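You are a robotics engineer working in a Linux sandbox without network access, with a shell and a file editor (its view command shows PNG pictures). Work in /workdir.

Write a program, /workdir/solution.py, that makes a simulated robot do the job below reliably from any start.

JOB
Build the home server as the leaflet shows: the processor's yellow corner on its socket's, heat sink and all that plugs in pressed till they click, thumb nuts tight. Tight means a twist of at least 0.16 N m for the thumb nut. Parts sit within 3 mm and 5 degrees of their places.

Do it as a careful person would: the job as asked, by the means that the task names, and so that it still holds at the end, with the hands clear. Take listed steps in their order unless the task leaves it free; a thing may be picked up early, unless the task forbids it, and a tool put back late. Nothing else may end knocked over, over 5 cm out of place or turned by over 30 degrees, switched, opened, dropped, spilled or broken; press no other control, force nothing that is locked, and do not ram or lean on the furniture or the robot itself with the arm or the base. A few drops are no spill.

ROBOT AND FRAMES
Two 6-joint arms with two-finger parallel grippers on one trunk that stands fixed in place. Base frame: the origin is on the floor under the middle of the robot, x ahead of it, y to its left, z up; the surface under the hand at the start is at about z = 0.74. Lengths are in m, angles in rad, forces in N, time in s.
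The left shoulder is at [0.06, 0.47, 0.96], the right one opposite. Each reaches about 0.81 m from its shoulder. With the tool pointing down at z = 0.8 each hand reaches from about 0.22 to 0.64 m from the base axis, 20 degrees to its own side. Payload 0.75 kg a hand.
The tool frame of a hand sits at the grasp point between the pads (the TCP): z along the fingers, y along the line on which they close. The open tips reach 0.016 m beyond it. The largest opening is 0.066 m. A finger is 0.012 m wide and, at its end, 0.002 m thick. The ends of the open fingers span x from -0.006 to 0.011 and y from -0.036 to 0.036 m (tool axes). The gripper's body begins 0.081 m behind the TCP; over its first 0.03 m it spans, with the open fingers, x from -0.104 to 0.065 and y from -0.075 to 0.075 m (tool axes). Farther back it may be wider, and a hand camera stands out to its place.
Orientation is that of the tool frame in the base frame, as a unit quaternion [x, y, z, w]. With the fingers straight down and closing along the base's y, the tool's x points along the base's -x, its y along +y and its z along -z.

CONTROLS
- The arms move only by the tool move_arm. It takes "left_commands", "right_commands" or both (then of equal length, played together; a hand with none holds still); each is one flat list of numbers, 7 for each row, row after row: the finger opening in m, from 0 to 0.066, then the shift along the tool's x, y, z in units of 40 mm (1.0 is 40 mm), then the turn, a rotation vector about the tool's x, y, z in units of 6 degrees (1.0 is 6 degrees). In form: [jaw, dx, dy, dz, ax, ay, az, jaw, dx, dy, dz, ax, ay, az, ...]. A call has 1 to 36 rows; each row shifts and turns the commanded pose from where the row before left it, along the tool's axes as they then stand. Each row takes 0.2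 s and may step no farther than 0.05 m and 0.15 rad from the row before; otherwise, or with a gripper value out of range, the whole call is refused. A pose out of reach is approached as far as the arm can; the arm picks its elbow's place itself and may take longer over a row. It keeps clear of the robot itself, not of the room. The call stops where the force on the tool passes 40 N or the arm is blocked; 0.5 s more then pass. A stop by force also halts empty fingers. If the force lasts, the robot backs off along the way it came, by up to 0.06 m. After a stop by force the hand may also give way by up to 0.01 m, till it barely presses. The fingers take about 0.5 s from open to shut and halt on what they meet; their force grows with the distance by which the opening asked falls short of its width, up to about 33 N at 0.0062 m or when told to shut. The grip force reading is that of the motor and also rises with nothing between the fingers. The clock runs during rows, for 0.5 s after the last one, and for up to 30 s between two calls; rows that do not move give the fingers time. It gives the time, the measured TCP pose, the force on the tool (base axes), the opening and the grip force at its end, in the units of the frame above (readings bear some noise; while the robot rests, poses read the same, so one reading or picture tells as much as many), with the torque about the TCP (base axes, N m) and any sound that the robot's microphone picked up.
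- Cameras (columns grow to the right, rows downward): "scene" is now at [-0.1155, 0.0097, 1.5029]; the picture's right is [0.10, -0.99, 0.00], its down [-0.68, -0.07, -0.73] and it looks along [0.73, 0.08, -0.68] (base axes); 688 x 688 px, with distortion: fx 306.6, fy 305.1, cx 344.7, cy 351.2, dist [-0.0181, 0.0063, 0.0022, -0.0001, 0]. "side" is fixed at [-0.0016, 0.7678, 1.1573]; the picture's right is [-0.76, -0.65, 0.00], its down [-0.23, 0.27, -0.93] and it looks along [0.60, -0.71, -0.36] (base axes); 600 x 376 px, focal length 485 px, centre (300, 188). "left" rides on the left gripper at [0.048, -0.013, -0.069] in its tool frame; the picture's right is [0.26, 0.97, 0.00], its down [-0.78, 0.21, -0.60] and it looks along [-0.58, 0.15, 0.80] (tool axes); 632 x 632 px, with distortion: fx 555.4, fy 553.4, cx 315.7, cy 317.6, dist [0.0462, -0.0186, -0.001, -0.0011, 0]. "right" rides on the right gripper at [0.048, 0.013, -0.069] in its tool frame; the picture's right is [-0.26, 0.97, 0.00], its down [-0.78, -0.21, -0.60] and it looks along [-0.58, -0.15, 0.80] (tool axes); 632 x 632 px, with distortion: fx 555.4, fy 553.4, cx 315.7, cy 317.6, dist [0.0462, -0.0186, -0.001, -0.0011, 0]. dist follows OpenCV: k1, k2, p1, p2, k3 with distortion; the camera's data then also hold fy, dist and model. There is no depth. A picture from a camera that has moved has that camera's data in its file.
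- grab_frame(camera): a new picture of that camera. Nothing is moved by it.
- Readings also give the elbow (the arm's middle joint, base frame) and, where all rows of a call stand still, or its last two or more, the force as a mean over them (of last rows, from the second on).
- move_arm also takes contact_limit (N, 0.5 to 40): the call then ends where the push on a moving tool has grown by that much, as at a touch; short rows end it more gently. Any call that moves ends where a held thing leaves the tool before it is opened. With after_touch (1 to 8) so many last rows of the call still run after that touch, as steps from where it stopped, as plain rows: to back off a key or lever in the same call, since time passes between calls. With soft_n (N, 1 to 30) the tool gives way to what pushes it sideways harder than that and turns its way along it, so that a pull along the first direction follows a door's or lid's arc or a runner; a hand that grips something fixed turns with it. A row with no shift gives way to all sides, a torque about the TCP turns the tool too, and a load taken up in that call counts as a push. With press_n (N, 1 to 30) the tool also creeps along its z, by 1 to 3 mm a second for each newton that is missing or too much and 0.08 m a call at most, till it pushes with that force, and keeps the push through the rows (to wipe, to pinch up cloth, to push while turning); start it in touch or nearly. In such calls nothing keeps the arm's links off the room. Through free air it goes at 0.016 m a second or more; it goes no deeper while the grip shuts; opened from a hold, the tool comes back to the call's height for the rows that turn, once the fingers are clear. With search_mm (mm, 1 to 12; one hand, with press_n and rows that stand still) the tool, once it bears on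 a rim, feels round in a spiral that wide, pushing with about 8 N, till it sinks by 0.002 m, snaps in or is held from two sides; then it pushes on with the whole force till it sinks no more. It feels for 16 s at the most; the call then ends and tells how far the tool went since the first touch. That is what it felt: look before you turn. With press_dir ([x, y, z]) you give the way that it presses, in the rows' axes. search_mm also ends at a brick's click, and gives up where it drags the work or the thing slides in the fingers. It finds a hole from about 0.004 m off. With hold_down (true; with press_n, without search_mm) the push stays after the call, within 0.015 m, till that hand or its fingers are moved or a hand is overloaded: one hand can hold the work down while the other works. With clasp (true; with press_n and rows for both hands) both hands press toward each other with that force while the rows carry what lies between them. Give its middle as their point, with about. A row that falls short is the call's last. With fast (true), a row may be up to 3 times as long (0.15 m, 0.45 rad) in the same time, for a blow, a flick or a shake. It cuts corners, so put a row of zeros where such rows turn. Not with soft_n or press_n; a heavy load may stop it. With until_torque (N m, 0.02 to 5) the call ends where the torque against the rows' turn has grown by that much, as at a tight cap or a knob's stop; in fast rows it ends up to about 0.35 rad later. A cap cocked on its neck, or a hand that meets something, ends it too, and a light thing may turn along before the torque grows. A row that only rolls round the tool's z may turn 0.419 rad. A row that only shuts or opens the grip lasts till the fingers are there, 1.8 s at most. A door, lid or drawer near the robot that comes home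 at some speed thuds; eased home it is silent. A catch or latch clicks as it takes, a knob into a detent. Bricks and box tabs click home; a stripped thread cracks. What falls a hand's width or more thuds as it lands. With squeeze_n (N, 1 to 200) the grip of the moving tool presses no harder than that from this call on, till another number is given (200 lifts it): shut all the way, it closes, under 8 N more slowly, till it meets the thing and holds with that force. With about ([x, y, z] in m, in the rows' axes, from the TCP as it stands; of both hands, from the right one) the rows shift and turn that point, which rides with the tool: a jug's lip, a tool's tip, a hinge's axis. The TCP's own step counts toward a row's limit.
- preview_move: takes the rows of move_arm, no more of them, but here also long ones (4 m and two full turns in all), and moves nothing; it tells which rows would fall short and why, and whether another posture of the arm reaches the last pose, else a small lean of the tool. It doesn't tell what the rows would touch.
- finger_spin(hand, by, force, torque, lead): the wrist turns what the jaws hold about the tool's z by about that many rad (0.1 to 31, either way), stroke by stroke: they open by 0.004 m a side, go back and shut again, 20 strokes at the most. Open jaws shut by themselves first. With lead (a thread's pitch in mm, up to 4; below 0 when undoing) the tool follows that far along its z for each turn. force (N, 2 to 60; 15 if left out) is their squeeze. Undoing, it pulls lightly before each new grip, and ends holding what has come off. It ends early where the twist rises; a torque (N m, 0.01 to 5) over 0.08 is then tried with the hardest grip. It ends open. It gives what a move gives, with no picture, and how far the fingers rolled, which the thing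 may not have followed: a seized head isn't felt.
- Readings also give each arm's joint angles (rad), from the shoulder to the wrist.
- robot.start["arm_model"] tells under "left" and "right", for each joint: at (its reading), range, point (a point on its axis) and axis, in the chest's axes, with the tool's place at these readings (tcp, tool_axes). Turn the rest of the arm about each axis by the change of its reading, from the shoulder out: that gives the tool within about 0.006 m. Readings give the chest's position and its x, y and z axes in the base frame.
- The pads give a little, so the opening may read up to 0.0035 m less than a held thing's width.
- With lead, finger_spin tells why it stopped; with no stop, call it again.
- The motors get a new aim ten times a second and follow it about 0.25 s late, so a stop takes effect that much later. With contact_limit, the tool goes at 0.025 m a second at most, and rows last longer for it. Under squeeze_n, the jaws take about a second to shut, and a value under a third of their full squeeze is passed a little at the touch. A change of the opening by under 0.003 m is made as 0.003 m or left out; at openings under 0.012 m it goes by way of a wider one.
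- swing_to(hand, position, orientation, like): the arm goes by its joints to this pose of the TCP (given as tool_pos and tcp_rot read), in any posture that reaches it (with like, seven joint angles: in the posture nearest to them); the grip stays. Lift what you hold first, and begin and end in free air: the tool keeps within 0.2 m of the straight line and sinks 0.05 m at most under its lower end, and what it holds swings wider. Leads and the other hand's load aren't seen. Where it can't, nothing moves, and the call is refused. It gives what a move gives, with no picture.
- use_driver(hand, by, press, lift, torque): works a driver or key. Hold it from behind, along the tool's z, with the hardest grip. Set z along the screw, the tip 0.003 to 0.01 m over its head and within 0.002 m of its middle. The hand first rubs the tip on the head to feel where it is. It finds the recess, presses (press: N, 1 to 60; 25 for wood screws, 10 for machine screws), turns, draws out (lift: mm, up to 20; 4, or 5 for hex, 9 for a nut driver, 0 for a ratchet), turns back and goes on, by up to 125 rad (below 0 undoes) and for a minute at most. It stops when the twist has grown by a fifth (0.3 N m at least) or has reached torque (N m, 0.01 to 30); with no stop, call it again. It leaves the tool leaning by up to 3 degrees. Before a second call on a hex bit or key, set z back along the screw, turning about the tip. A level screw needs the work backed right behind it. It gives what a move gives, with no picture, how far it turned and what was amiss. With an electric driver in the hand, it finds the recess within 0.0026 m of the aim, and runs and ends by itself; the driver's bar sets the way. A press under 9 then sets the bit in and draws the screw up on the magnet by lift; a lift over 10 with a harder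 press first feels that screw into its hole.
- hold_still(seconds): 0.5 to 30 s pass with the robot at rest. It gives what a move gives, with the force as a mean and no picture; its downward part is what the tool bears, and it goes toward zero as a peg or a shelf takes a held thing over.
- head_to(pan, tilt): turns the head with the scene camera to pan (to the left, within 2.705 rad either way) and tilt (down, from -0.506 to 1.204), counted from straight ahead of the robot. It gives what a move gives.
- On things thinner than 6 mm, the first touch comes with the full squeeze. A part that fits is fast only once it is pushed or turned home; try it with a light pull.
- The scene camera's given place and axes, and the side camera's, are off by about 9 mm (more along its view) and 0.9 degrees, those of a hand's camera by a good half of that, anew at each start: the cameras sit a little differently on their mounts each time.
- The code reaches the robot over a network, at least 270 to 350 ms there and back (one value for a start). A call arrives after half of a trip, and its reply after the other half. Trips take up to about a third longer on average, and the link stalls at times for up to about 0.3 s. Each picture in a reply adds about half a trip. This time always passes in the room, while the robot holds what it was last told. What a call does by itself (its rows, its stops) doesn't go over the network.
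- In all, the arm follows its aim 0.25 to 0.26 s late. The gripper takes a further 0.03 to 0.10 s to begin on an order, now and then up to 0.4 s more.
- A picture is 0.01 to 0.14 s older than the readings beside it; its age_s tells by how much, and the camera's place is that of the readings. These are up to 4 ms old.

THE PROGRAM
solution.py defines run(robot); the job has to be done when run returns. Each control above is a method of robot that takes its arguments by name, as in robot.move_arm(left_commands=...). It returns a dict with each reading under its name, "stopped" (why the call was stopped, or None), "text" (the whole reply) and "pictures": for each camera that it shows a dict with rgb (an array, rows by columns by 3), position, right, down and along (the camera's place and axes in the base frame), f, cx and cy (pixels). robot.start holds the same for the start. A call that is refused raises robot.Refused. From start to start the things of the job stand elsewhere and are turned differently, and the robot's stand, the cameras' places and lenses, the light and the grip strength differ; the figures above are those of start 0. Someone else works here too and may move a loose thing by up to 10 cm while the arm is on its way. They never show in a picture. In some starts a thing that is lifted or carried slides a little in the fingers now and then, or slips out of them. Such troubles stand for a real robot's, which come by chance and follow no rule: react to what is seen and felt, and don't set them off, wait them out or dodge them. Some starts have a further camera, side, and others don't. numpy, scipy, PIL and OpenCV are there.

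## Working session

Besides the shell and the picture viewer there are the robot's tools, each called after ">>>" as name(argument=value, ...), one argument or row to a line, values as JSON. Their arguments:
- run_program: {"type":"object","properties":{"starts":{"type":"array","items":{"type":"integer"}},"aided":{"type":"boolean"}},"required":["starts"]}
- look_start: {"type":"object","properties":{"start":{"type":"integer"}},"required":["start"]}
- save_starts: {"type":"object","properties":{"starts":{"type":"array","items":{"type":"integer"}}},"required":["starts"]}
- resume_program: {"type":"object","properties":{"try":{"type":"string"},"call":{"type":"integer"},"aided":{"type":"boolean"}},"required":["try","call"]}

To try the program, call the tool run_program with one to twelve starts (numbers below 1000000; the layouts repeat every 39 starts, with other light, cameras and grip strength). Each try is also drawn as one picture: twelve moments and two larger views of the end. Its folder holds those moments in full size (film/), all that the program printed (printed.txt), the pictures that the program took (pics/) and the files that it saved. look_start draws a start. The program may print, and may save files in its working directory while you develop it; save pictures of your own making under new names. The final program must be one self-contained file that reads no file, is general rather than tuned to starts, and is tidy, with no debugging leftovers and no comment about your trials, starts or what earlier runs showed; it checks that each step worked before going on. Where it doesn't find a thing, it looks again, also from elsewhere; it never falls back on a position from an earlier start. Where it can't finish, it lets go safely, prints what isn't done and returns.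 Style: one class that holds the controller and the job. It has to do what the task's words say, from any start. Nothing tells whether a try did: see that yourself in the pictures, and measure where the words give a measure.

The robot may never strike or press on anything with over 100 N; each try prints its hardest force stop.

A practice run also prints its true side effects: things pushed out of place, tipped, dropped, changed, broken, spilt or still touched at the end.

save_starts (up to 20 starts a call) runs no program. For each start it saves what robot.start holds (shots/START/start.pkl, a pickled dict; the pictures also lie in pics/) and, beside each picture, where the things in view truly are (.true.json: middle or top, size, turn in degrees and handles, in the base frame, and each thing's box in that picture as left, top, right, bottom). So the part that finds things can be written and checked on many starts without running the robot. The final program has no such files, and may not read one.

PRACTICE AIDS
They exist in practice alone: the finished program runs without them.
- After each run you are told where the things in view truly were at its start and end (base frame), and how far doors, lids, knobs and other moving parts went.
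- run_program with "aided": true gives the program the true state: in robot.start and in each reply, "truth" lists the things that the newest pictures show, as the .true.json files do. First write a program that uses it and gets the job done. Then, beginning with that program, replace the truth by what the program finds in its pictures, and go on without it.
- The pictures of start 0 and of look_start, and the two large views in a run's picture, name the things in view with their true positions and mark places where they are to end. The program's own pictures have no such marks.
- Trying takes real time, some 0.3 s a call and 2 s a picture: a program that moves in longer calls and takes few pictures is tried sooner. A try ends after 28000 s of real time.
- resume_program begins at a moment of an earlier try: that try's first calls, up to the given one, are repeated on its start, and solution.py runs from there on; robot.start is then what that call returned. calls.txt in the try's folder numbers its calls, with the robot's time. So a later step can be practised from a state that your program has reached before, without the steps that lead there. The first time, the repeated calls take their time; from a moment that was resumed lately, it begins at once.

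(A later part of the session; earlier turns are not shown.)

>>> run_program(
  starts=[234,237,240,242,245,250,156,212,233,247,261,236],
  aided=true,
)

```text
start 234: the program ran to its end; ended at 3518 s after 1152 calls; force stops 0; side effects: none; picture: runs/046_start234/film.png
truly, at the start (base frame, m): server chassis middle [0.502, 0.087, 0.81], turned -87.0 degrees; processor middle [0.5, 0.27, 0.758], turned -90.0 degrees; spacer tube middle [0.597, -0.11, 0.803], turned -93.0 degrees; spacer tube middle [0.594, -0.17, 0.803], turned -93.0 degrees; spacer tube middle [0.591, -0.23, 0.803], turned -93.0 degrees; spacer tube middle [0.589, -0.29, 0.803], turned -93.0 degrees; clear cover middle [0.445, -0.193, 0.771], turned -93.0 degrees; heat sink middle [0.4, 0.425, 0.759], turned -90.0 degrees; memory module middle [0.5, 0.45, 0.762], turned -90.0 degrees; memory module middle [0.5, 0.41, 0.762], turned -90.0 degrees; boot stick middle [0.595, 0.27, 0.765], turned -90.0 degrees; network card middle [0.5, 0.37, 0.775], turned -90.0 degrees; controller card middle [0.5, 0.33, 0.777], turned -90.0 degrees; red drive middle [0.595, 0.37, 0.797], turned -90.0 degrees; yellow drive middle [0.595, 0.45, 0.797], turned -90.0 degrees; blue drive middle [0.595, 0.33, 0.797], turned -90.0 degrees
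truly, at the end (base frame, m): server chassis middle [0.394, 0.009, 0.81], turned -91.0 degrees; processor middle [0.355, 0.062, 0.763], turned -91.0 degrees; spacer tube middle [0.477, 0.11, 0.807], turned -44.0 degrees; spacer tube middle [0.474, -0.094, 0.807], turned -119.0 degrees; spacer tube middle [0.313, 0.112, 0.807], turned 73.0 degrees; spacer tube middle [0.311, -0.092, 0.807], turned -18.0 degrees; clear cover middle [0.395, 0.01, 0.879], turned -91.0 degrees; heat sink middle [0.355, 0.062, 0.781], turned -91.0 degrees; memory module middle [0.354, 0.002, 0.774], turned -91.0 degrees; memory module middle [0.353, -0.025, 0.774], turned -91.0 degrees; boot stick middle [0.436, 0.085, 0.777], turned -90.0 degrees; network card middle [0.353, -0.054, 0.787], turned -91.0 degrees; controller card middle [0.434, -0.063, 0.789], turned -91.0 degrees; red drive middle [0.436, 0.054, 0.81], turned -90.0 degrees; yellow drive middle [0.435, 0.026, 0.81], turned -91.0 degrees; blue drive middle [0.435, -0.002, 0.81], turned -91.0 degrees
Trouble: dropped on purpose 39 -14
[689 t1474 r1683] REGROUP far right thumb nut
   !heard 803 thud
Trouble: dropped on purpose 54 -17
[804 t1797 r2211] REGROUP near right thumb nut
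Trouble: dropped on purpose 21 -8
[919 t2125 r2722] REGROUP near left thumb nut
   !heard 999 thud
Trouble: dropped on purpose 79 15
[1000 t2378 r3129] REGROUP far left thumb nut
Trouble: the far left thumb nut is not to be found
[1037 t2574 r3572] REGROUP far left thumb nut
Trouble: the far left thumb nut is not to be found
[1053 t2715 r3810] REGROUP far left thumb nut
Trouble: the far left thumb nut is not to be found
[1069 t2848 r4075] REGROUP far left thumb nut
Trouble: the far left thumb nut is not to be found
[1085 t2978 r4301] REGROUP far left thumb nut
Trouble: the far left thumb nut is not to be found
[1101 t3100 r4454] REGROUP far left thumb nut
Trouble: the far left thumb nut is not to be found
[1117 t3227 r4653] REGROUP far left thumb nut
Trouble: the far left thumb nut is not to be found
[1133 t3358 r4844] REGROUP far left thumb nut
Trouble: the far left thumb nut is not to be found
Stopped: the far left thumb nut could not be fitted. Not done: far left thumb nut.
[1152 t3518 r5024] end {'move_arm': 1741, 'grab_frame': 349} cpu 1261

start 237: the program ran to its end; ended at 2560 s after 1041 calls; force stops 0; side effects: none; picture: runs/046_start237/film.png
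truly, at the start (base frame, m): server chassis middle [0.501, 0.028, 0.81], turned -94.0 degrees; processor middle [0.488, 0.231, 0.758], turned -88.0 degrees; spacer tube middle [0.596, -0.161, 0.803], turned -90.0 degrees; spacer tube middle [0.596, -0.221, 0.803], turned -90.0 degrees; spacer tube middle [0.596, -0.281, 0.803], turned -90.0 degrees; spacer tube middle [0.596, -0.341, 0.803], turned -90.0 degrees; clear cover middle [0.42, -0.328, 0.771], turned 76.0 degrees; heat sink middle [0.384, 0.383, 0.759], turned -88.0 degrees; memory module middle [0.483, 0.411, 0.762], turned -88.0 degrees; memory module middle [0.484, 0.371, 0.762], turned -88.0 degrees; boot stick middle [0.583, 0.233, 0.765], turned -88.0 degrees; network card middle [0.486, 0.331, 0.775], turned -88.0 degrees; controller card middle [0.487, 0.291, 0.777], turned -88.0 degrees; red drive middle [0.58, 0.333, 0.797], turned -88.0 degrees; yellow drive middle [0.578, 0.413, 0.797], turned -88.0 degrees; blue drive middle [0.582, 0.293, 0.797], turned -88.0 degrees
truly, at the end (base frame, m): server chassis middle [0.395, 0.006, 0.81], turned -91.0 degrees; processor middle [0.356, 0.059, 0.763], turned -91.0 degrees; spacer tube middle [0.478, 0.107, 0.807], turned -62.0 degrees; spacer tube middle [0.476, -0.097, 0.807], turned -77.0 degrees; spacer tube middle [0.314, 0.109, 0.807], turned -15.0 degrees; spacer tube middle [0.312, -0.095, 0.807], turned -19.0 degrees; clear cover middle [0.396, 0.005, 0.879], turned -91.0 degrees; heat sink middle [0.356, 0.058, 0.781], turned -91.0 degrees; memory module middle [0.355, -0.002, 0.774], turned -91.0 degrees; memory module middle [0.355, -0.029, 0.774], turned -91.0 degrees; boot stick middle [0.437, 0.081, 0.777], turned -91.0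 degrees; network card middle [0.354, -0.057, 0.787], turned -91.0 degrees; controller card middle [0.435, -0.066, 0.789], turned -90.0 degrees; red drive middle [0.437, 0.05, 0.81], turned -91.0 degrees; yellow drive middle [0.436, 0.023, 0.81], turned -91.0 degrees; blue drive middle [0.436, -0.005, 0.81], turned -91.0 degrees
[35 t115 r269] HUNT 12 clear cover True [-27.9 -76.7  -0.3  -0.2  -0.3 -14.4]
Trouble: dropped on purpose 71 29
[676 t1465 r1659] REGROUP far right thumb nut
   !heard 781 thud
Trouble: dropped on purpose 76 38
[782 t1779 r2209] REGROUP near right thumb nut
   !heard 878 thud
Trouble: dropped on purpose 67 1
[879 t2070 r2648] REGROUP near left thumb nut
   !heard 966 thud
Trouble: dropped on purpose 79 6
[967 t2342 r3052] REGROUP far left thumb nut
The server is built.
[1041 t2560 r3335] end {'move_arm': 1593, 'grab_frame': 272} cpu 447

start 240: the program ran to its end; ended at 3458 s after 1388 calls; force stops 0; side effects: none; picture: runs/046_start240/film.png
truly, at the start (base frame, m): server chassis middle [0.455, -0.075, 0.81], turned -165.0 degrees; processor middle [0.502, 0.129, 0.758], turned -86.0 degrees; spacer tube middle [0.603, -0.255, 0.803], turned -90.0 degrees; spacer tube middle [0.603, -0.315, 0.803], turned -90.0 degrees; spacer tube middle [0.603, -0.375, 0.803], turned -90.0 degrees; spacer tube middle [0.603, -0.435, 0.803], turned -90.0 degrees; clear cover middle [0.455, -0.345, 0.771], turned -90.0 degrees; heat sink middle [0.39, 0.276, 0.759], turned -86.0 degrees; memory module middle [0.488, 0.309, 0.762], turned -86.0 degrees; memory module middle [0.491, 0.269, 0.762], turned -86.0 degrees; boot stick middle [0.597, 0.137, 0.765], turned -86.0 degrees; network card middle [0.494, 0.229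, 0.775], turned -86.0 degrees; controller card middle [0.497, 0.189, 0.777], turned -86.0 degrees; red drive middle [0.589, 0.236, 0.797], turned -86.0 degrees; yellow drive middle [0.583, 0.316, 0.797], turned -86.0 degrees; blue drive middle [0.592, 0.196, 0.797], turned -86.0 degrees
truly, at the end (base frame, m): server chassis middle [0.394, -0.051, 0.81], turned -102.0 degrees; processor middle [0.366, 0.009, 0.763], turned -102.0 degrees; spacer tube middle [0.496, 0.031, 0.807], turned -18.0 degrees; spacer tube middle [0.454, -0.168, 0.807], turned -111.0 degrees; spacer tube middle [0.336, 0.067, 0.807], turned -125.0 degrees; spacer tube middle [0.292, -0.133, 0.807], turned -4.0 degrees; clear cover middle [0.395, -0.051, 0.879], turned 78.0 degrees; heat sink middle [0.366, 0.009, 0.781], turned -102.0 degrees; memory module middle [0.354, -0.05, 0.774], turned -102.0 degrees; memory module middle [0.348, -0.076, 0.774], turned -102.0 degrees; boot stick middle [0.45, 0.015, 0.777], turned -102.0 degrees; network card middle [0.342, -0.105, 0.787], turned -102.0 degrees; controller card middle [0.419, -0.129, 0.789], turned -102.0 degrees; red drive middle [0.444, -0.015, 0.81], turned -102.0 degrees; yellow drive middle [0.438, -0.043, 0.81], turned -102.0 degrees; blue drive middle [0.432, -0.07, 0.81], turned -102.0 degrees
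Trouble: the processor does not sit in its place
[169 t407 r581] REGROUP processor
Trouble: the near left spacer tube cannot be lined up
[652 t1394 r1580] REGROUP near left spacer tube
   !heard 656 thud
   !call 825 move_arm stopped in row 4 (right hand): the arm was blocked; the commanded pose is now the measured one
Trouble: dropped on purpose 56 22
[844 t1839 r2103] REGROUP far right thumb nut
   !call 894 move_arm stopped in row 12 (right hand): the held thing left the tool; the commanded pose is now the measured one
Trouble: the right hand was stopped on its way
[894 t2002 r2423] REGROUP far right thumb nut
   !heard 978 thud
Trouble: dropped on purpose 80 22
[979 t2257 r2810] REGROUP near right thumb nut
Trouble: dropped on purpose 44 0
[1102 t2667 r3597] REGROUP near left thumb nut
   !heard 1248 thud
Trouble: dropped on purpose 64 46
[1249 t3102 r4129] REGROUP far left thumb nut
   !call 1352 move_arm stopped in row 4 (right hand): the arm was blocked; the commanded pose is now the measured one
The server is built.
[1388 t3458 r4492] end {'move_arm': 2065, 'grab_frame': 351} cpu 669

start 242: the program ran to its end; ended at 2695 s after 1187 calls; force stops 0; side effects: none; picture: runs/046_start242/film.png
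truly, at the start (base frame, m): server chassis middle [0.435, 0.032, 0.81], turned -85.0 degrees; processor middle [0.502, 0.23, 0.758], turned -85.0 degrees; spacer tube middle [0.593, -0.152, 0.803], turned -89.0 degrees; spacer tube middle [0.595, -0.212, 0.803], turned -89.0 degrees; spacer tube middle [0.596, -0.272, 0.803], turned -89.0 degrees; spacer tube middle [0.598, -0.332, 0.803], turned -89.0 degrees; clear cover middle [0.447, -0.246, 0.771], turned -89.0 degrees; heat sink middle [0.387, 0.375, 0.759], turned -85.0 degrees; memory module middle [0.484, 0.409, 0.762], turned -85.0 degrees; memory module middle [0.488, 0.37, 0.762], turned -85.0 degrees; boot stick middle [0.596, 0.239, 0.765], turned -85.0 degrees; network card middle [0.492, 0.33, 0.775], turned -85.0 degrees; controller card middle [0.496, 0.29, 0.777], turned -85.0 degrees; red drive middle [0.587, 0.339, 0.797], turned -85.0 degrees; yellow drive middle [0.579, 0.418, 0.797], turned -85.0 degrees; blue drive middle [0.59, 0.299, 0.797], turned -85.0 degrees
truly, at the end (base frame, m): server chassis middle [0.395, 0.01, 0.81], turned -93.0 degrees; processor middle [0.358, 0.064, 0.763], turned -93.0 degrees; spacer tube middle [0.482, 0.108, 0.807], turned -48.0 degrees; spacer tube middle [0.472, -0.097, 0.807], turned -30.0 degrees; spacer tube middle [0.319, 0.116, 0.807], turned -109.0 degrees; spacer tube middle [0.308, -0.088, 0.807], turned -20.0 degrees; clear cover middle [0.397, 0.011, 0.881], turned -93.0 degrees; heat sink middle [0.358, 0.063, 0.781], turned -93.0 degrees; memory module middle [0.355, 0.004, 0.774], turned -93.0 degrees; memory module middle [0.354, -0.023, 0.774], turned -93.0 degrees; boot stick middle [0.44, 0.083, 0.777], turned -93.0 degrees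; network card middle [0.352, -0.052, 0.787], turned -93.0 degrees; controller card middle [0.433, -0.064, 0.789], turned -93.0 degrees; red drive middle [0.439, 0.052, 0.81], turned -93.0 degrees; yellow drive middle [0.437, 0.025, 0.81], turned -93.0 degrees; blue drive middle [0.436, -0.003, 0.81], turned -93.0 degrees
   !heard 636 thud
Trouble: dropped on purpose 68 -24
[637 t1372 r1540] REGROUP far right thumb nut
Trouble: dropped on purpose 21 -0
[769 t1696 r2043] REGROUP near right thumb nut
Trouble: dropped on purpose 61 43
[887 t1987 r2478] REGROUP near left thumb nut
   !heard 1051 thud
Trouble: dropped on purpose 89 42
[1052 t2336 r2890] REGROUP far left thumb nut
The server is built.
[1187 t2695 r3538] end {'move_arm': 1588, 'grab_frame': 299} cpu 527

start 245: the program ran to its end; ended at 3894 s after 1432 calls; force stops 0; side effects: none; picture: runs/046_start245/film.png
truly, at the start (base frame, m): server chassis middle [0.499, -0.02, 0.81], turned -174.0 degrees; processor middle [0.5, 0.17, 0.758], turned -90.0 degrees; spacer tube middle [0.603, -0.196, 0.803], turned -91.0 degrees; spacer tube middle [0.602, -0.255, 0.803], turned -91.0 degrees; spacer tube middle [0.602, -0.315, 0.803], turned -91.0 degrees; spacer tube middle [0.601, -0.375, 0.803], turned -91.0 degrees; clear cover middle [0.454, -0.284, 0.771], turned -91.0 degrees; heat sink middle [0.4, 0.325, 0.759], turned -90.0 degrees; memory module middle [0.5, 0.35, 0.762], turned -90.0 degrees; memory module middle [0.5, 0.31, 0.762], turned -90.0 degrees; boot stick middle [0.595, 0.17, 0.765], turned -90.0 degrees; network card middle [0.5, 0.27, 0.775], turned -90.0 degrees; controller card middle [0.5, 0.23, 0.777], turned -90.0 degrees; red drive middle [0.595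, 0.27, 0.797], turned -90.0 degrees; yellow drive middle [0.595, 0.35, 0.797], turned -90.0 degrees; blue drive middle [0.595, 0.23, 0.797], turned -90.0 degrees
truly, at the end (base frame, m): server chassis middle [0.396, 0.007, 0.81], turned -94.0 degrees; processor middle [0.36, 0.062, 0.763], turned -94.0 degrees; spacer tube middle [0.485, 0.102, 0.807], turned -1.0 degrees; spacer tube middle [0.47, -0.101, 0.807], turned -36.0 degrees; spacer tube middle [0.322, 0.115, 0.807], turned 10.0 degrees; spacer tube middle [0.306, -0.088, 0.807], turned -25.0 degrees; clear cover middle [0.396, 0.007, 0.879], turned 85.0 degrees; heat sink middle [0.36, 0.062, 0.781], turned -94.0 degrees; memory module middle [0.355, 0.002, 0.774], turned -94.0 degrees; memory module middle [0.353, -0.025, 0.774], turned -94.0 degrees; boot stick middle [0.442, 0.08, 0.777], turned -94.0 degrees; network card middle [0.351, -0.054, 0.787], turned -95.0 degrees; controller card middle [0.431, -0.068, 0.789], turned -94.0 degrees; red drive middle [0.44, 0.049, 0.81], turned -94.0 degrees; yellow drive middle [0.438, 0.021, 0.81], turned -94.0 degrees; blue drive middle [0.436, -0.007, 0.81], turned -94.0 degrees
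   !heard 403 pop
   !call 711 move_arm stopped in row 4 (right hand): the arm was blocked; the commanded pose is now the measured one
Trouble: dropped on purpose 40 23
[762 t1684 r1976] REGROUP far right thumb nut
   !call 862 move_arm stopped in row 7 (left hand): the held thing left the tool; the commanded pose is now the measured one
Trouble: the left hand was stopped on its way
[862 t1985 r2456] REGROUP near right thumb nut
Trouble: dropped on purpose 46 13
[885 t2070 r2668] REGROUP near right thumb nut
   !call 1010 move_arm stopped in row 6 (left hand): the held thing left the tool; the commanded pose is now the measured one
Trouble: the left hand was stopped on its way
[1010 t2422 r3207] REGROUP near left thumb nut
Trouble: dropped on purpose 25 3
[1033 t2498 r3392] REGROUP near left thumb nut
Trouble: dropped on purpose 70 20
[1114 t2743 r3702] REGROUP far left thumb nut
Trouble: the far left thumb nut is not where it was
[1128 t2812 r3816] REGROUP far left thumb nut
Trouble: the far left thumb nut cannot be stood upright
[1267 t3303 r4480] REGROUP far left thumb nut
Trouble: the far left thumb nut is not to be found
[1281 t3398 r4646] REGROUP far left thumb nut
Trouble: the far left thumb nut is not where it was
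[1302 t3548 r4825] REGROUP far left thumb nut
The server is built.
[1432 t3893 r5137] end {'move_arm': 2133, 'grab_frame': 382} cpu 1049

start 250: the program ran to its end; ended at 4002 s after 1413 calls; force stops 0; side effects: none; picture: runs/046_start250/film.png
truly, at the start (base frame, m): server chassis middle [0.46, -0.017, 0.81], turned -97.0 degrees; processor middle [0.45, 0.17, 0.758], turned -90.0 degrees; spacer tube middle [0.526, -0.214, 0.803], turned -92.0 degrees; spacer tube middle [0.524, -0.274, 0.803], turned -92.0 degrees; spacer tube middle [0.522, -0.334, 0.803], turned -92.0 degrees; spacer tube middle [0.521, -0.394, 0.803], turned -92.0 degrees; clear cover middle [0.333, -0.318, 0.771], turned -104.0 degrees; heat sink middle [0.35, 0.325, 0.759], turned -90.0 degrees; memory module middle [0.45, 0.35, 0.762], turned -90.0 degrees; memory module middle [0.45, 0.31, 0.762], turned -90.0 degrees; boot stick middle [0.545, 0.17, 0.765], turned -90.0 degrees; network card middle [0.45, 0.27, 0.775], turned -90.0 degrees; controller card middle [0.45, 0.23, 0.777], turned -90.0 degrees; red drive middle [0.545, 0.27, 0.797], turned -90.0 degrees; yellow drive middle [0.545, 0.35, 0.797], turned -90.0 degrees; blue drive middle [0.545, 0.23, 0.797], turned -90.0 degrees
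truly, at the end (base frame, m): server chassis middle [0.362, 0.013, 0.81], turned -92.0 degrees; processor middle [0.324, 0.066, 0.763], turned -92.0 degrees; spacer tube middle [0.448, 0.111, 0.807], turned -37.0 degrees; spacer tube middle [0.44, -0.092, 0.807], turned -119.0 degrees; spacer tube middle [0.285, 0.118, 0.807], turned 85.0 degrees; spacer tube middle [0.276, -0.086, 0.807], turned 11.0 degrees; clear cover middle [0.361, 0.014, 0.879], turned 88.0 degrees; heat sink middle [0.324, 0.067, 0.781], turned -92.0 degrees; memory module middle [0.322, 0.007, 0.774], turned -92.0 degrees; memory module middle [0.321, -0.02, 0.774], turned -92.0 degrees; boot stick middle [0.406, 0.087, 0.777], turned -92.0 degrees; network card middle [0.32, -0.049, 0.787], turned -93.0 degrees; controller card middle [0.4, -0.061, 0.789], turned -92.0 degrees; red drive middle [0.405, 0.056, 0.81], turned -92.0 degrees; yellow drive middle [0.404, 0.028, 0.81], turned -92.0 degrees; blue drive middle [0.403, 0.0, 0.81], turned -92.0 degrees
[35 t124 r292] HUNT 12 clear cover True [-42.5 -18.7  -0.1  -0.2  -0.2 -12.2]
Trouble: dropped on purpose 66 -19
[663 t1453 r1713] REGROUP far right thumb nut
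   !call 715 move_arm stopped in row 7 (right hand): the held thing left the tool; the commanded pose is now the measured one
Trouble: the right hand was stopped on its way
[715 t1624 r2121] REGROUP far right thumb nut
   !call 735 move_arm stopped in row 8 (right hand): the held thing left the tool; the commanded pose is now the measured one
Trouble: the right hand was stopped on its way
[735 t1699 r2298] REGROUP far right thumb nut
   !call 758 move_arm stopped in row 7 (right hand): the held thing left the tool; the commanded pose is now the measured one
Trouble: the right hand was stopped on its way
[758 t1769 r2465] REGROUP far right thumb nut
   !call 797 move_arm stopped in row 5 (right hand): the held thing left the tool; the commanded pose is now the measured one
Trouble: dropped on purpose 38 38
[857 t2036 r2819] REGROUP near right thumb nut
Trouble: dropped on purpose 52 26
[1001 t2398 r3330] REGROUP near left thumb nut
Trouble: dropped on purpose 48 24
[1110 t2679 r3675] REGROUP far left thumb nut
Trouble: the far left thumb nut is not to be found
[1166 t2894 r4045] REGROUP far left thumb nut
Trouble: the far left thumb nut is not to be found
[1200 t3052 r4280] REGROUP far left thumb nut
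Trouble: the far left thumb nut is not to be found
[1235 t3203 r4451] REGROUP far left thumb nut
Trouble: the far left thumb nut is not to be found
[1270 t3352 r4639] REGROUP far left thumb nut
Trouble: the far left thumb nut is not to be found
[1305 t3510 r4829] REGROUP far left thumb nut
Trouble: the far left thumb nut is not to be found
[1340 t3665 r5006] REGROUP far left thumb nut
Trouble: the far left thumb nut is not to be found
[1374 t3828 r5153] REGROUP far left thumb nut
Trouble: the far left thumb nut is not to be found
Stopped: the far left thumb nut could not be fitted. Not done: far left thumb nut.
[1413 t4001 r5287] end {'move_arm': 1990, 'grab_frame': 408} cpu 1294

start 156: the program ran to its end; ended at 2763 s after 1112 calls; force stops 0; side effects: none; picture: runs/046_start156/film.png
truly, at the start (base frame, m): server chassis middle [0.502, 0.087, 0.81], turned -87.0 degrees; processor middle [0.5, 0.27, 0.758], turned -90.0 degrees; spacer tube middle [0.597, -0.11, 0.803], turned -93.0 degrees; spacer tube middle [0.594, -0.17, 0.803], turned -93.0 degrees; spacer tube middle [0.591, -0.23, 0.803], turned -93.0 degrees; spacer tube middle [0.589, -0.29, 0.803], turned -93.0 degrees; clear cover middle [0.445, -0.193, 0.771], turned -93.0 degrees; heat sink middle [0.4, 0.425, 0.759], turned -90.0 degrees; memory module middle [0.5, 0.45, 0.762], turned -90.0 degrees; memory module middle [0.5, 0.41, 0.762], turned -90.0 degrees; boot stick middle [0.595, 0.27, 0.765], turned -90.0 degrees; network card middle [0.5, 0.37, 0.775], turned -90.0 degrees; controller card middle [0.5, 0.33, 0.777], turned -90.0 degrees; red drive middle [0.595, 0.37, 0.797], turned -90.0 degrees; yellow drive middle [0.595, 0.45, 0.797], turned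 -90.0 degrees; blue drive middle [0.595, 0.33, 0.797], turned -90.0 degrees
truly, at the end (base frame, m): server chassis middle [0.394, 0.067, 0.81], turned -85.0 degrees; processor middle [0.349, 0.115, 0.763], turned -85.0 degrees; spacer tube middle [0.467, 0.176, 0.807], turned -39.0 degrees; spacer tube middle [0.484, -0.027, 0.807], turned -113.0 degrees; spacer tube middle [0.303, 0.161, 0.807], turned 79.0 degrees; spacer tube middle [0.321, -0.042, 0.807], turned -13.0 degrees; clear cover middle [0.394, 0.068, 0.879], turned -85.0 degrees; heat sink middle [0.35, 0.115, 0.781], turned -85.0 degrees; memory module middle [0.355, 0.056, 0.774], turned -85.0 degrees; memory module middle [0.357, 0.029, 0.774], turned -85.0 degrees; boot stick middle [0.428, 0.146, 0.777], turned -85.0 degrees; network card middle [0.359, 0.0, 0.787], turned -85.0 degrees; controller card middle [0.441, -0.001, 0.789], turned -85.0 degrees; red drive middle [0.431, 0.115, 0.81], turned -85.0 degrees; yellow drive middle [0.433, 0.087, 0.81], turned -85.0 degrees; blue drive middle [0.436, 0.06, 0.81], turned -85.0 degrees
Trouble: dropped on purpose 42 19
[638 t1419 r1592] REGROUP far right thumb nut
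Trouble: dropped on purpose 24 30
[762 t1760 r2149] REGROUP near right thumb nut
Trouble: the fingers missed the near left thumb nut
[861 t2050 r2573] REGROUP near left thumb nut
Trouble: dropped on purpose 29 -11
[882 t2132 r2729] REGROUP near left thumb nut
Trouble: dropped on purpose 62 -2
[960 t2378 r3115] REGROUP far left thumb nut
   !call 1079 move_arm stopped in row 3 (left hand): the arm was blocked; the commanded pose is now the measured one
The server is built.
[1112 t2763 r3630] end {'move_arm': 1718, 'grab_frame': 292} cpu 502

start 212: the program ran to its end; ended at 2888 s after 1152 calls; force stops 0; side effects: none; picture: runs/046_start212/film.png
truly, at the start (base frame, m): server chassis middle [0.465, -0.07, 0.81], turned -90.0 degrees; processor middle [0.45, 0.12, 0.758], turned -90.0 degrees; spacer tube middle [0.526, -0.248, 0.803], turned -92.0 degrees; spacer tube middle [0.525, -0.308, 0.803], turned -92.0 degrees; spacer tube middle [0.523, -0.368, 0.803], turned -92.0 degrees; spacer tube middle [0.521, -0.428, 0.803], turned -92.0 degrees; clear cover middle [0.376, -0.333, 0.771], turned -92.0 degrees; heat sink middle [0.35, 0.275, 0.759], turned -90.0 degrees; memory module middle [0.45, 0.3, 0.762], turned -90.0 degrees; memory module middle [0.45, 0.26, 0.762], turned -90.0 degrees; boot stick middle [0.545, 0.12, 0.765], turned -90.0 degrees; network card middle [0.45, 0.22, 0.775], turned -90.0 degrees; controller card middle [0.45, 0.18, 0.777], turned -90.0 degrees; red drive middle [0.545, 0.22, 0.797], turned -90.0 degrees; yellow drive middle [0.545, 0.3, 0.797], turned -90.0 degrees; blue drive middle [0.545, 0.18, 0.797], turned -90.0 degrees
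truly, at the end (base frame, m): server chassis middle [0.358, -0.067, 0.81], turned -88.0 degrees; processor middle [0.316, -0.015, 0.763], turned -88.0 degrees; spacer tube middle [0.437, 0.037, 0.807], turned 0.0 degrees; spacer tube middle [0.442, -0.166, 0.807], turned -25.0 degrees; spacer tube middle [0.273, 0.033, 0.807], turned 109.0 degrees; spacer tube middle [0.279, -0.171, 0.807], turned -13.0 degrees; clear cover middle [0.358, -0.066, 0.879], turned -88.0 degrees; heat sink middle [0.316, -0.016, 0.781], turned -89.0 degrees; memory module middle [0.318, -0.076, 0.774], turned -88.0 degrees; memory module middle [0.319, -0.103, 0.774], turned -88.0 degrees; boot stick middle [0.397, 0.01, 0.777], turned -89.0 degrees; network card middle [0.319, -0.132, 0.787], turned -89.0 degrees; controller card middle [0.401, -0.137, 0.789], turned -88.0 degrees; red drive middle [0.398, -0.021, 0.81], turned -88.0 degrees; yellow drive middle [0.398, -0.049, 0.81], turned -88.0 degrees; blue drive middle [0.399, -0.077, 0.81], turned -89.0 degrees
   !heard 666 thud
Trouble: dropped on purpose 83 2
[667 t1477 r1720] REGROUP far right thumb nut
   !heard 781 thud
Trouble: dropped on purpose 61 49
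[782 t1824 r2303] REGROUP near right thumb nut
Trouble: dropped on purpose 68 4
[920 t2270 r3168] REGROUP near left thumb nut
Trouble: dropped on purpose 65 -2
[1002 t2519 r3572] REGROUP far left thumb nut
The server is built.
[1152 t2887 r3971] end {'move_arm': 1822, 'grab_frame': 297} cpu 556

start 233: the program ran to its end; ended at 3343 s after 1292 calls; force stops 0; side effects: none; picture: runs/046_start233/film.png
truly, at the start (base frame, m): server chassis middle [0.445, -0.125, 0.81], turned -86.0 degrees; processor middle [0.446, 0.073, 0.758], turned -91.0 degrees; spacer tube middle [0.554, -0.314, 0.803], turned -90.0 degrees; spacer tube middle [0.555, -0.374, 0.803], turned -90.0 degrees; spacer tube middle [0.555, -0.434, 0.803], turned -90.0 degrees; spacer tube middle [0.555, -0.494, 0.803], turned -90.0 degrees; clear cover middle [0.392, -0.428, 0.771], turned -90.0 degrees; heat sink middle [0.348, 0.229, 0.759], turned -91.0 degrees; memory module middle [0.448, 0.253, 0.762], turned -91.0 degrees; memory module middle [0.448, 0.213, 0.762], turned -91.0 degrees; boot stick middle [0.541, 0.071, 0.765], turned -91.0 degrees; network card middle [0.447, 0.173, 0.775], turned -91.0 degrees; controller card middle [0.447, 0.133, 0.777], turned -91.0 degrees; red drive middle [0.542, 0.171, 0.797], turned -91.0 degrees; yellow drive middle [0.543, 0.251, 0.797], turned -91.0 degrees; blue drive middle [0.542, 0.131, 0.797], turned -91.0 degrees
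truly, at the end (base frame, m): server chassis middle [0.36, -0.115, 0.81], turned -93.0 degrees; processor middle [0.322, -0.061, 0.763], turned -93.0 degrees; spacer tube middle [0.447, -0.018, 0.807], turned 19.0 degrees; spacer tube middle [0.437, -0.221, 0.807], turned -93.0 degrees; spacer tube middle [0.283, -0.009, 0.807], turned 107.0 degrees; spacer tube middle [0.273, -0.213, 0.807], turned -5.0 degrees; clear cover middle [0.359, -0.116, 0.879], turned 87.0 degrees; heat sink middle [0.323, -0.061, 0.781], turned -93.0 degrees; memory module middle [0.32, -0.121, 0.774], turned -93.0 degrees; memory module middle [0.318, -0.148, 0.774], turned -93.0 degrees; boot stick middle [0.405, -0.042, 0.777], turned -93.0 degrees; network card middle [0.316, -0.177, 0.787], turned -93.0 degrees; controller card middle [0.397, -0.189, 0.789], turned -93.0 degrees; red drive middle [0.403, -0.073, 0.81], turned -93.0 degrees; yellow drive middle [0.402, -0.101, 0.81], turned -93.0 degrees; blue drive middle [0.4, -0.129, 0.81], turned -93.0 degrees
[35 t120 r299] HUNT 12 clear cover True [-15.2 -23.7   0.1  -0.2  -0.2  -0.4]
Trouble: dropped on purpose 51 -44
[642 t1436 r1659] REGROUP far right thumb nut
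Trouble: dropped on purpose 67 33
[841 t2004 r2642] REGROUP near right thumb nut
   !heard 951 thud
Trouble: dropped on purpose 84 8
[952 t2314 r3121] REGROUP near left thumb nut
Trouble: dropped on purpose 47 -12
[1110 t2778 r3787] REGROUP far left thumb nut
Trouble: the far left thumb nut is not where it was
[1124 t2851 r3933] REGROUP far left thumb nut
The server is built.
[1292 t3343 r4506] end {'move_arm': 1882, 'grab_frame': 345} cpu 780

start 247: the program ran to its end; ended at 2832 s after 1249 calls; force stops 0; side effects: none; picture: runs/046_start247/film.png
truly, at the start (base frame, m): server chassis middle [0.513, -0.132, 0.81], turned 172.0 degrees; processor middle [0.483, 0.082, 0.758], turned -92.0 degrees; spacer tube middle [0.609, -0.311, 0.803], turned -90.0 degrees; spacer tube middle [0.609, -0.371, 0.803], turned -90.0 degrees; spacer tube middle [0.609, -0.431, 0.803], turned -90.0 degrees; spacer tube middle [0.609, -0.491, 0.803], turned -90.0 degrees; clear cover middle [0.461, -0.4, 0.771], turned -90.0 degrees; heat sink middle [0.389, 0.241, 0.759], turned -92.0 degrees; memory module middle [0.49, 0.262, 0.762], turned -92.0 degrees; memory module middle [0.488, 0.222, 0.762], turned -92.0 degrees; boot stick middle [0.578, 0.078, 0.765], turned -92.0 degrees; network card middle [0.487, 0.182, 0.775], turned -92.0 degrees; controller card middle [0.485, 0.142, 0.777], turned -92.0 degrees; red drive middle [0.582, 0.178, 0.797], turned -92.0 degrees; yellow drive middle [0.585, 0.258, 0.797], turned -92.0 degrees; blue drive middle [0.58, 0.138, 0.797], turned -92.0 degrees
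truly, at the end (base frame, m): server chassis middle [0.388, -0.119, 0.81], turned -86.0 degrees; processor middle [0.345, -0.07, 0.763], turned -86.0 degrees; spacer tube middle [0.462, -0.012, 0.807], turned 48.0 degrees; spacer tube middle [0.478, -0.215, 0.807], turned -88.0 degrees; spacer tube middle [0.299, -0.024, 0.807], turned 20.0 degrees; spacer tube middle [0.315, -0.227, 0.807], turned 4.0 degrees; clear cover middle [0.389, -0.12, 0.879], turned -86.0 degrees; heat sink middle [0.345, -0.071, 0.781], turned -85.0 degrees; memory module middle [0.349, -0.13, 0.774], turned -86.0 degrees; memory module middle [0.351, -0.157, 0.774], turned -86.0 degrees; boot stick middle [0.423, -0.04, 0.777], turned -86.0 degrees; network card middle [0.353, -0.186, 0.787], turned -85.0 degrees; controller card middle [0.435, -0.188, 0.789], turned -85.0 degrees; red drive middle [0.426, -0.071, 0.81], turned -86.0 degrees; yellow drive middle [0.428, -0.099, 0.81], turned -86.0 degrees; blue drive middle [0.43, -0.127, 0.81], turned -86.0 degrees
Trouble: the clear cover is not where it was
[750 t1551 r1719] REGROUP clear cover
   !heard 799 thud
Trouble: dropped on purpose 88 -18
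[800 t1656 r1849] REGROUP far right thumb nut
Trouble: dropped on purpose 28 28
[919 t1964 r2321] REGROUP near right thumb nut
Trouble: dropped on purpose 45 31
[1036 t2269 r2781] REGROUP near left thumb nut
Trouble: dropped on purpose 23 33
[1118 t2506 r3164] REGROUP far left thumb nut
The server is built.
[1249 t2832 r3640] end {'move_arm': 1809, 'grab_frame': 293} cpu 453

start 261: the program ran to its end; ended at 4285 s after 1718 calls; force stops 0; side effects: none; picture: runs/046_start261/film.png
truly, at the start (base frame, m): server chassis middle [0.481, -0.119, 0.81], turned 15.0 degrees; processor middle [0.54, 0.073, 0.758], turned -91.0 degrees; spacer tube middle [0.625, -0.316, 0.803], turned -88.0 degrees; spacer tube middle [0.627, -0.376, 0.803], turned -88.0 degrees; spacer tube middle [0.629, -0.436, 0.803], turned -88.0 degrees; spacer tube middle [0.631, -0.496, 0.803], turned -88.0 degrees; clear cover middle [0.46, -0.436, 0.771], turned -176.0 degrees; heat sink middle [0.443, 0.23, 0.759], turned -91.0 degrees; memory module middle [0.543, 0.253, 0.762], turned -91.0 degrees; memory module middle [0.543, 0.213, 0.762], turned -91.0 degrees; boot stick middle [0.635, 0.072, 0.765], turned -91.0 degrees; network card middle [0.542, 0.173, 0.775], turned -91.0 degrees; controller card middle [0.541, 0.133, 0.777], turned -91.0 degrees; red drive middle [0.637, 0.172, 0.797], turned -91.0 degrees; yellow drive middle [0.638, 0.252, 0.797], turned -91.0 degrees; blue drive middle [0.636, 0.132, 0.797], turned -91.0 degrees
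truly, at the end (base frame, m): server chassis middle [0.443, -0.088, 0.81], turned -88.0 degrees; processor middle [0.402, -0.036, 0.763], turned -88.0 degrees; spacer tube middle [0.522, 0.016, 0.807], turned -3.0 degrees; spacer tube middle [0.528, -0.187, 0.807], turned -87.0 degrees; spacer tube middle [0.358, 0.012, 0.807], turned 1.0 degrees; spacer tube middle [0.364, -0.192, 0.807], turned 76.0 degrees; clear cover middle [0.443, -0.088, 0.879], turned -89.0 degrees; heat sink middle [0.402, -0.037, 0.781], turned -88.0 degrees; memory module middle [0.404, -0.097, 0.774], turned -88.0 degrees; memory module middle [0.404, -0.124, 0.774], turned -88.0 degrees; boot stick middle [0.482, -0.011, 0.777], turned -89.0 degrees; network card middle [0.405, -0.153, 0.787], turned -88.0 degrees; controller card middle [0.486, -0.158, 0.789], turned -88.0 degrees; red drive middle [0.483, -0.042, 0.81], turned -88.0 degrees; yellow drive middle [0.484, -0.07, 0.81], turned -88.0 degrees; blue drive middle [0.485, -0.098, 0.81], turned -89.0 degrees
[35 t118 r269] HUNT 12 clear cover True [-20.9 -24.5   0.8  -0.1  -0.1  91.6]
   !heard 721 thud
Trouble: dropped on purpose 65 14
[722 t1582 r1786] REGROUP far right thumb nut
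Trouble: dropped on purpose 40 42
[825 t1878 r2264] REGROUP near right thumb nut
Trouble: dropped on purpose 58 11
[926 t2177 r2693] REGROUP near left thumb nut
Trouble: the near left thumb nut cannot be stood upright
[1036 t2574 r3569] REGROUP near left thumb nut
Trouble: the near left thumb nut cannot be stood upright
[1136 t2821 r3868] REGROUP near left thumb nut
Trouble: the near left thumb nut cannot be stood upright
[1237 t3069 r4183] REGROUP near left thumb nut
Trouble: the near left thumb nut cannot be stood upright
[1328 t3304 r4458] REGROUP near left thumb nut
Trouble: the near left thumb nut cannot be stood upright
[1428 t3554 r4714] REGROUP near left thumb nut
Trouble: the near left thumb nut cannot be stood upright
[1519 t3790 r4958] REGROUP near left thumb nut
Trouble: the near left thumb nut cannot be stood upright
[1618 t4042 r5169] REGROUP near left thumb nut
Trouble: the near left thumb nut cannot be stood upright
Stopped: the near left thumb nut could not be fitted. Not done: near left thumb nut, far left thumb nut.
[1718 t4285 r5345] end {'move_arm': 2130, 'grab_frame': 381} cpu 1160

start 236: the program ran to its end; ended at 2875 s after 1215 calls; force stops 0; side effects: none; picture: runs/046_start236/film.png
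truly, at the start (base frame, m): server chassis middle [0.475, 0.04, 0.81], turned -90.0 degrees; processor middle [0.5, 0.22, 0.758], turned -90.0 degrees; spacer tube middle [0.593, -0.151, 0.803], turned -92.0 degrees; spacer tube middle [0.591, -0.211, 0.803], turned -92.0 degrees; spacer tube middle [0.589, -0.271, 0.803], turned -92.0 degrees; spacer tube middle [0.587, -0.331, 0.803], turned -92.0 degrees; clear cover middle [0.411, -0.28, 0.771], turned -79.0 degrees; heat sink middle [0.4, 0.375, 0.759], turned -90.0 degrees; memory module middle [0.5, 0.4, 0.762], turned -90.0 degrees; memory module middle [0.5, 0.36, 0.762], turned -90.0 degrees; boot stick middle [0.595, 0.22, 0.765], turned -90.0 degrees; network card middle [0.5, 0.32, 0.775], turned -90.0 degrees; controller card middle [0.5, 0.28, 0.777], turned -90.0 degrees; red drive middle [0.595, 0.32, 0.797], turned -90.0 degrees; yellow drive middle [0.595, 0.4, 0.797], turned -90.0 degrees; blue drive middle [0.595, 0.28, 0.797], turned -90.0 degrees
truly, at the end (base frame, m): server chassis middle [0.393, 0.02, 0.81], turned -91.0 degrees; processor middle [0.354, 0.073, 0.763], turned -91.0 degrees; spacer tube middle [0.477, 0.12, 0.807], turned -47.0 degrees; spacer tube middle [0.472, -0.084, 0.807], turned -30.0 degrees; spacer tube middle [0.313, 0.123, 0.807], turned -107.0 degrees; spacer tube middle [0.309, -0.081, 0.807], turned -16.0 degrees; clear cover middle [0.392, 0.021, 0.879], turned -91.0 degrees; heat sink middle [0.354, 0.073, 0.781], turned -92.0 degrees; memory module middle [0.353, 0.013, 0.774], turned -91.0 degrees; memory module middle [0.352, -0.014, 0.774], turned -91.0 degrees; boot stick middle [0.436, 0.095, 0.777], turned -91.0 degrees; network card middle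 [0.352, -0.043, 0.787], turned -91.0 degrees; controller card middle [0.432, -0.053, 0.789], turned -91.0 degrees; red drive middle [0.435, 0.064, 0.81], turned -91.0 degrees; yellow drive middle [0.434, 0.036, 0.81], turned -91.0 degrees; blue drive middle [0.434, 0.008, 0.81], turned -91.0 degrees
[35 t117 r292] HUNT 12 clear cover True [-31.4 -43.9  -0.0  -0.1  -0.2  12.6]
   !heard 409 pop
Trouble: the fingers missed the far left spacer tube
[480 t1041 r1237] REGROUP far left spacer tube
Trouble: dropped on purpose 38 -9
[680 t1501 r1678] REGROUP far right thumb nut
   !heard 839 thud
Trouble: dropped on purpose 83 -15
[840 t1916 r2338] REGROUP near right thumb nut
Trouble: dropped on purpose 55 29
[981 t2286 r2867] REGROUP near left thumb nut
Trouble: dropped on purpose 21 -2
[1068 t2542 r3247] REGROUP far left thumb nut
The server is built.
[1215 t2875 r3681] end {'move_arm': 1789, 'grab_frame': 299} cpu 469
```

```bash
cd /workdir; ls runs | tail -12 | tr '\n' ' '; echo; for s in 234 250 261; do echo "== $s"; n=$(grep -n "dropped on purpose" runs/046_start$s/dev.txt | tail -1 | cut -d: -f1); tail -n +$n runs/046_start$s/dev.txt | grep -E "NUT|GRIP|Trouble|heard|!call" | cut -c1-150 | head -28; done
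```

```text
046_start156 046_start212 046_start233 046_start234 046_start236 046_start237 046_start240 046_start242 046_start245 046_start247 046_start250 046_start261 
== 234
Trouble: dropped on purpose 79 15
[1010 t2405 r3210] NUT 196 far left thumb nut True parts tray [397.1 361.5 757.8] tilt 180 head 127
[1012 t2413 r3237] NUT 197 far left thumb nut True parts tray [397.1 361.0 757.7] tilt 180 head 131
[1012 t2413 r3267] GRIP left far left thumb nut merit 0.86 [-3.0  0.0 -4.9] tilt 180 take 0 put 0
[1012 t2413 r3288] GRIP left far left thumb nut merit -9.00 [ 0.0  0.0 19.0] tilt 0 take 180 put 0
[1012 t2413 r3308] GRIP left far left thumb nut merit -1.14 [ 3.8  6.6 -3.0] tilt 160 take 20 put 70
[1012 t2413 r3327] GRIP left far left thumb nut merit -1.14 [ 3.8  6.6 -3.0] tilt 160 take 20 put 70
[1029 t2485 r3424] NUT 200 far left thumb nut False chassis [316.1   0.3 882.1] tilt 90 head -0
[1031 t2509 r3463] NUT 201 far left thumb nut True chassis [320.5 -11.0 878.8] tilt 90 head 4
[1033 t2528 r3497] NUT 202 far left thumb nut False chassis [320.9 -11.6 878.9] tilt 90 head 4
[1035 t2556 r3521] NUT 203 far left thumb nut False chassis [320.5 -11.4 878.9] tilt 90 head 4
[1037 t2574 r3572] NUT 204 far left thumb nut False chassis [320.7 -11.2 878.8] tilt 90 head 4
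Trouble: the far left thumb nut is not to be found
[1045 t2625 r3639] NUT 207 far left thumb nut False chassis [320.8 -11.7 878.8] tilt 90 head 4
[1047 t2646 r3683] NUT 208 far left thumb nut True chassis [320.1  -9.9 879.2] tilt 90 head 3
[1049 t2673 r3739] NUT 209 far left thumb nut False chassis [320.3 -10.2 879.2] tilt 90 head 3
[1051 t2699 r3769] NUT 210 far left thumb nut False chassis [319.8 -10.0 879.2] tilt 90 head 3
[1053 t2715 r3810] NUT 211 far left thumb nut False chassis [320.1 -10.3 879.2] tilt 90 head 2
Trouble: the far left thumb nut is not to be found
[1061 t2757 r3909] NUT 214 far left thumb nut False chassis [320.4 -10.5 879.2] tilt 90 head 3
[1063 t2783 r3964] NUT 215 far left thumb nut True chassis [318.1  -7.0 879.8] tilt 90 head 1
[1065 t2811 r4005] NUT 216 far left thumb nut False chassis [318.3  -7.5 879.9] tilt 90 head 1
[1067 t2832 r4035] NUT 217 far left thumb nut False chassis [318.3  -7.3 879.9] tilt 90 head 1
[1069 t2848 r4075] NUT 218 far left thumb nut False chassis [318.5  -7.5 879.9] tilt 90 head 1
Trouble: the far left thumb nut is not to be found
[1077 t2893 r4154] NUT 221 far left thumb nut False chassis [318.7  -7.9 879.9] tilt 90 head 1
[1079 t2917 r4205] NUT 222 far left thumb nut True chassis [319.9  -9.7 879.2] tilt 90 head 2
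[1081 t2936 r4244] NUT 223 far left thumb nut False chassis [320.4 -10.0 879.2] tilt 90 head 2
== 250
Trouble: dropped on purpose 48 24
[1120 t2705 r3721] NUT 211 far left thumb nut True parts tray [372.0 309.0 755.3] tilt 90 head 145
[1122 t2714 r3739] NUT 212 far left thumb nut True parts tray [372.5 309.1 754.8] tilt 91 head 146
[1122 t2714 r3754] GRIP left far left thumb nut merit 0.94 [-10.5   0.0   6.1] tilt 90 take 1 put 1
[1122 t2714 r3768] GRIP left far left thumb nut merit -1.92 [-7.7 -4.4 15.5] tilt 70 take 36 put 70
[1122 t2714 r3781] GRIP left far left thumb nut merit 0.94 [-10.5   0.0   6.1] tilt 90 take 1 put 0
[1122 t2714 r3794] GRIP left far left thumb nut merit 0.94 [-10.5   0.0   6.1] tilt 90 take 1 put 0
[1140 t2783 r3905] NUT 215 far left thumb nut False chassis [285.5   2.8 883.6] tilt 90 head -2
[1142 t2814 r3923] NUT 216 far left thumb nut False chassis [285.1   3.8 883.6] tilt 90 head -2
[1144 t2821 r3926] NUT 217 far left thumb nut False chassis [285.1   3.6 883.6] tilt 90 head -2
[1147 t2828 r3932] NUT 218 far left thumb nut False chassis [284.8   1.9 883.6] tilt 90 head -2
[1149 t2832 r3937] NUT 219 far left thumb nut False chassis [284.8   1.9 883.6] tilt 90 head -2
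[1152 t2839 r3940] NUT 220 far left thumb nut False chassis [284.8   1.9 883.6] tilt 90 head -2
[1154 t2843 r3944] NUT 221 far left thumb nut False chassis [284.8   1.9 883.6] tilt 90 head -2
[1157 t2849 r3948] NUT 222 far left thumb nut False chassis [284.8   1.9 883.6] tilt 90 head -2
[1159 t2852 r3950] NUT 223 far left thumb nut False chassis [284.8   1.9 883.6] tilt 90 head -2
[1162 t2859 r3983] NUT 224 far left thumb nut False chassis [284.4   2.2 883.6] tilt 90 head -2
[1164 t2879 r4004] NUT 225 far left thumb nut False chassis [284.6   2.1 883.6] tilt 90 head -2
[1166 t2894 r4045] NUT 226 far left thumb nut False chassis [284.3   2.1 883.6] tilt 90 head -2
Trouble: the far left thumb nut is not to be found
[1174 t2938 r4123] NUT 229 far left thumb nut False chassis [284.6   2.2 883.6] tilt 90 head -2
[1176 t2962 r4135] NUT 230 far left thumb nut False chassis [284.5   3.0 883.6] tilt 90 head -2
[1178 t2968 r4138] NUT 231 far left thumb nut False chassis [284.8   2.9 883.6] tilt 90 head -2
[1181 t2974 r4144] NUT 232 far left thumb nut False chassis [284.8   2.1 883.7] tilt 90 head -2
[1183 t2979 r4151] NUT 233 far left thumb nut False chassis [284.8   2.1 883.7] tilt 90 head -2
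[1186 t2987 r4155] NUT 234 far left thumb nut False chassis [284.8   2.1 883.7] tilt 90 head -2
[1188 t2990 r4158] NUT 235 far left thumb nut False chassis [284.8   2.1 883.7] tilt 90 head -2
[1191 t2996 r4161] NUT 236 far left thumb nut False chassis [284.8   2.1 883.7] tilt 90 head -2
== 261
Trouble: dropped on purpose 58 11
[936 t2209 r2826] NUT 167 near left thumb nut True parts tray [408.7 346.6 761.6] tilt 147 head 179
[938 t2234 r2953] NUT 168 near left thumb nut False parts tray [408.7 346.7 761.6] tilt 147 head 179
[940 t2261 r3008] NUT 169 near left thumb nut True parts tray [409.5 348.5 760.2] tilt 146 head 179
[940 t2261 r3035] GRIP left near left thumb nut merit -1.06 [ 4.7  2.7 -4.2] tilt 170 take 43 put 43
[940 t2261 r3050] GRIP left near left thumb nut merit -2.86 [-10.5   0.0   6.1] tilt 90 take 59 put 90
[940 t2261 r3064] GRIP left near left thumb nut merit -1.06 [ 4.7  2.7 -4.2] tilt 170 take 43 put 80
[940 t2261 r3076] GRIP left near left thumb nut merit -1.06 [ 4.7  2.7 -4.2] tilt 170 take 43 put 80
[960 t2341 r3167] NUT 172 near left thumb nut True chassis [373.5 -33.5 880.6] tilt 88 head -3
[962 t2359 r3229] NUT 173 near left thumb nut True chassis [373.0 -34.0 881.0] tilt 89 head -2
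[962 t2359 r3247] GRIP right near left thumb nut merit -1.36 [-9.8  0.0 13.9] tilt 80 take 9 put 80
[962 t2359 r3260] GRIP right near left thumb nut merit 1.06 [-10.5   0.0  12.1] tilt 90 take 1 put 0
[962 t2359 r3273] GRIP right near left thumb nut merit -1.36 [-9.8  0.0 13.9] tilt 80 take 9 put 80
[982 t2430 r3380] NUT 176 near left thumb nut True chassis [375.1 -38.5 870.7] tilt 0 head 3
[983 t2430 r3428] NUT 177 near left thumb nut True chassis [375.3 -38.7 870.7] tilt 0 head 9
[983 t2430 r3439] GRIP right near left thumb nut merit 0.89 [ 0.0  0.0 19.0] tilt 0 take 0 put 0
[983 t2430 r3449] GRIP right near left thumb nut merit 0.89 [ 0.0  0.0 19.0] tilt 0 take 0 put 0
[1000 t2498 r3491] GRIP right near left thumb nut merit 0.94 [ 0.0  0.0 19.0] tilt 0 take 0 put 0
[1000 t2498 r3500] GRIP right near left thumb nut merit 0.94 [ 0.0  0.0 19.0] tilt 0 take 0 put 0
[1021 t2540 r3537] GRIP right near left thumb nut merit 0.94 [ 0.0  0.0 19.0] tilt 0 take 0 put 0
[1021 t2540 r3542] GRIP right near left thumb nut merit 0.94 [ 0.0  0.0 19.0] tilt 0 take 0 put 0
Trouble: the near left thumb nut cannot be stood upright
[1046 t2605 r3623] NUT 186 near left thumb nut True chassis [375.4 -38.1 870.8] tilt 0 head 39
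[1047 t2605 r3654] NUT 187 near left thumb nut True chassis [376.0 -38.0 870.6] tilt 0 head 8
[1047 t2605 r3662] GRIP right near left thumb nut merit 0.89 [ 0.0  0.0 19.0] tilt 0 take 0 put 0
[1047 t2605 r3667] GRIP right near left thumb nut merit 0.89 [ 0.0  0.0 19.0] tilt 0 take 0 put 0
[1063 t2669 r3703] GRIP right near left thumb nut merit 0.94 [ 0.0  0.0 19.0] tilt 0 take 0 put 0
[1063 t2669 r3710] GRIP right near left thumb nut merit 0.94 [ 0.0  0.0 19.0] tilt 0 take 0 put 0
```

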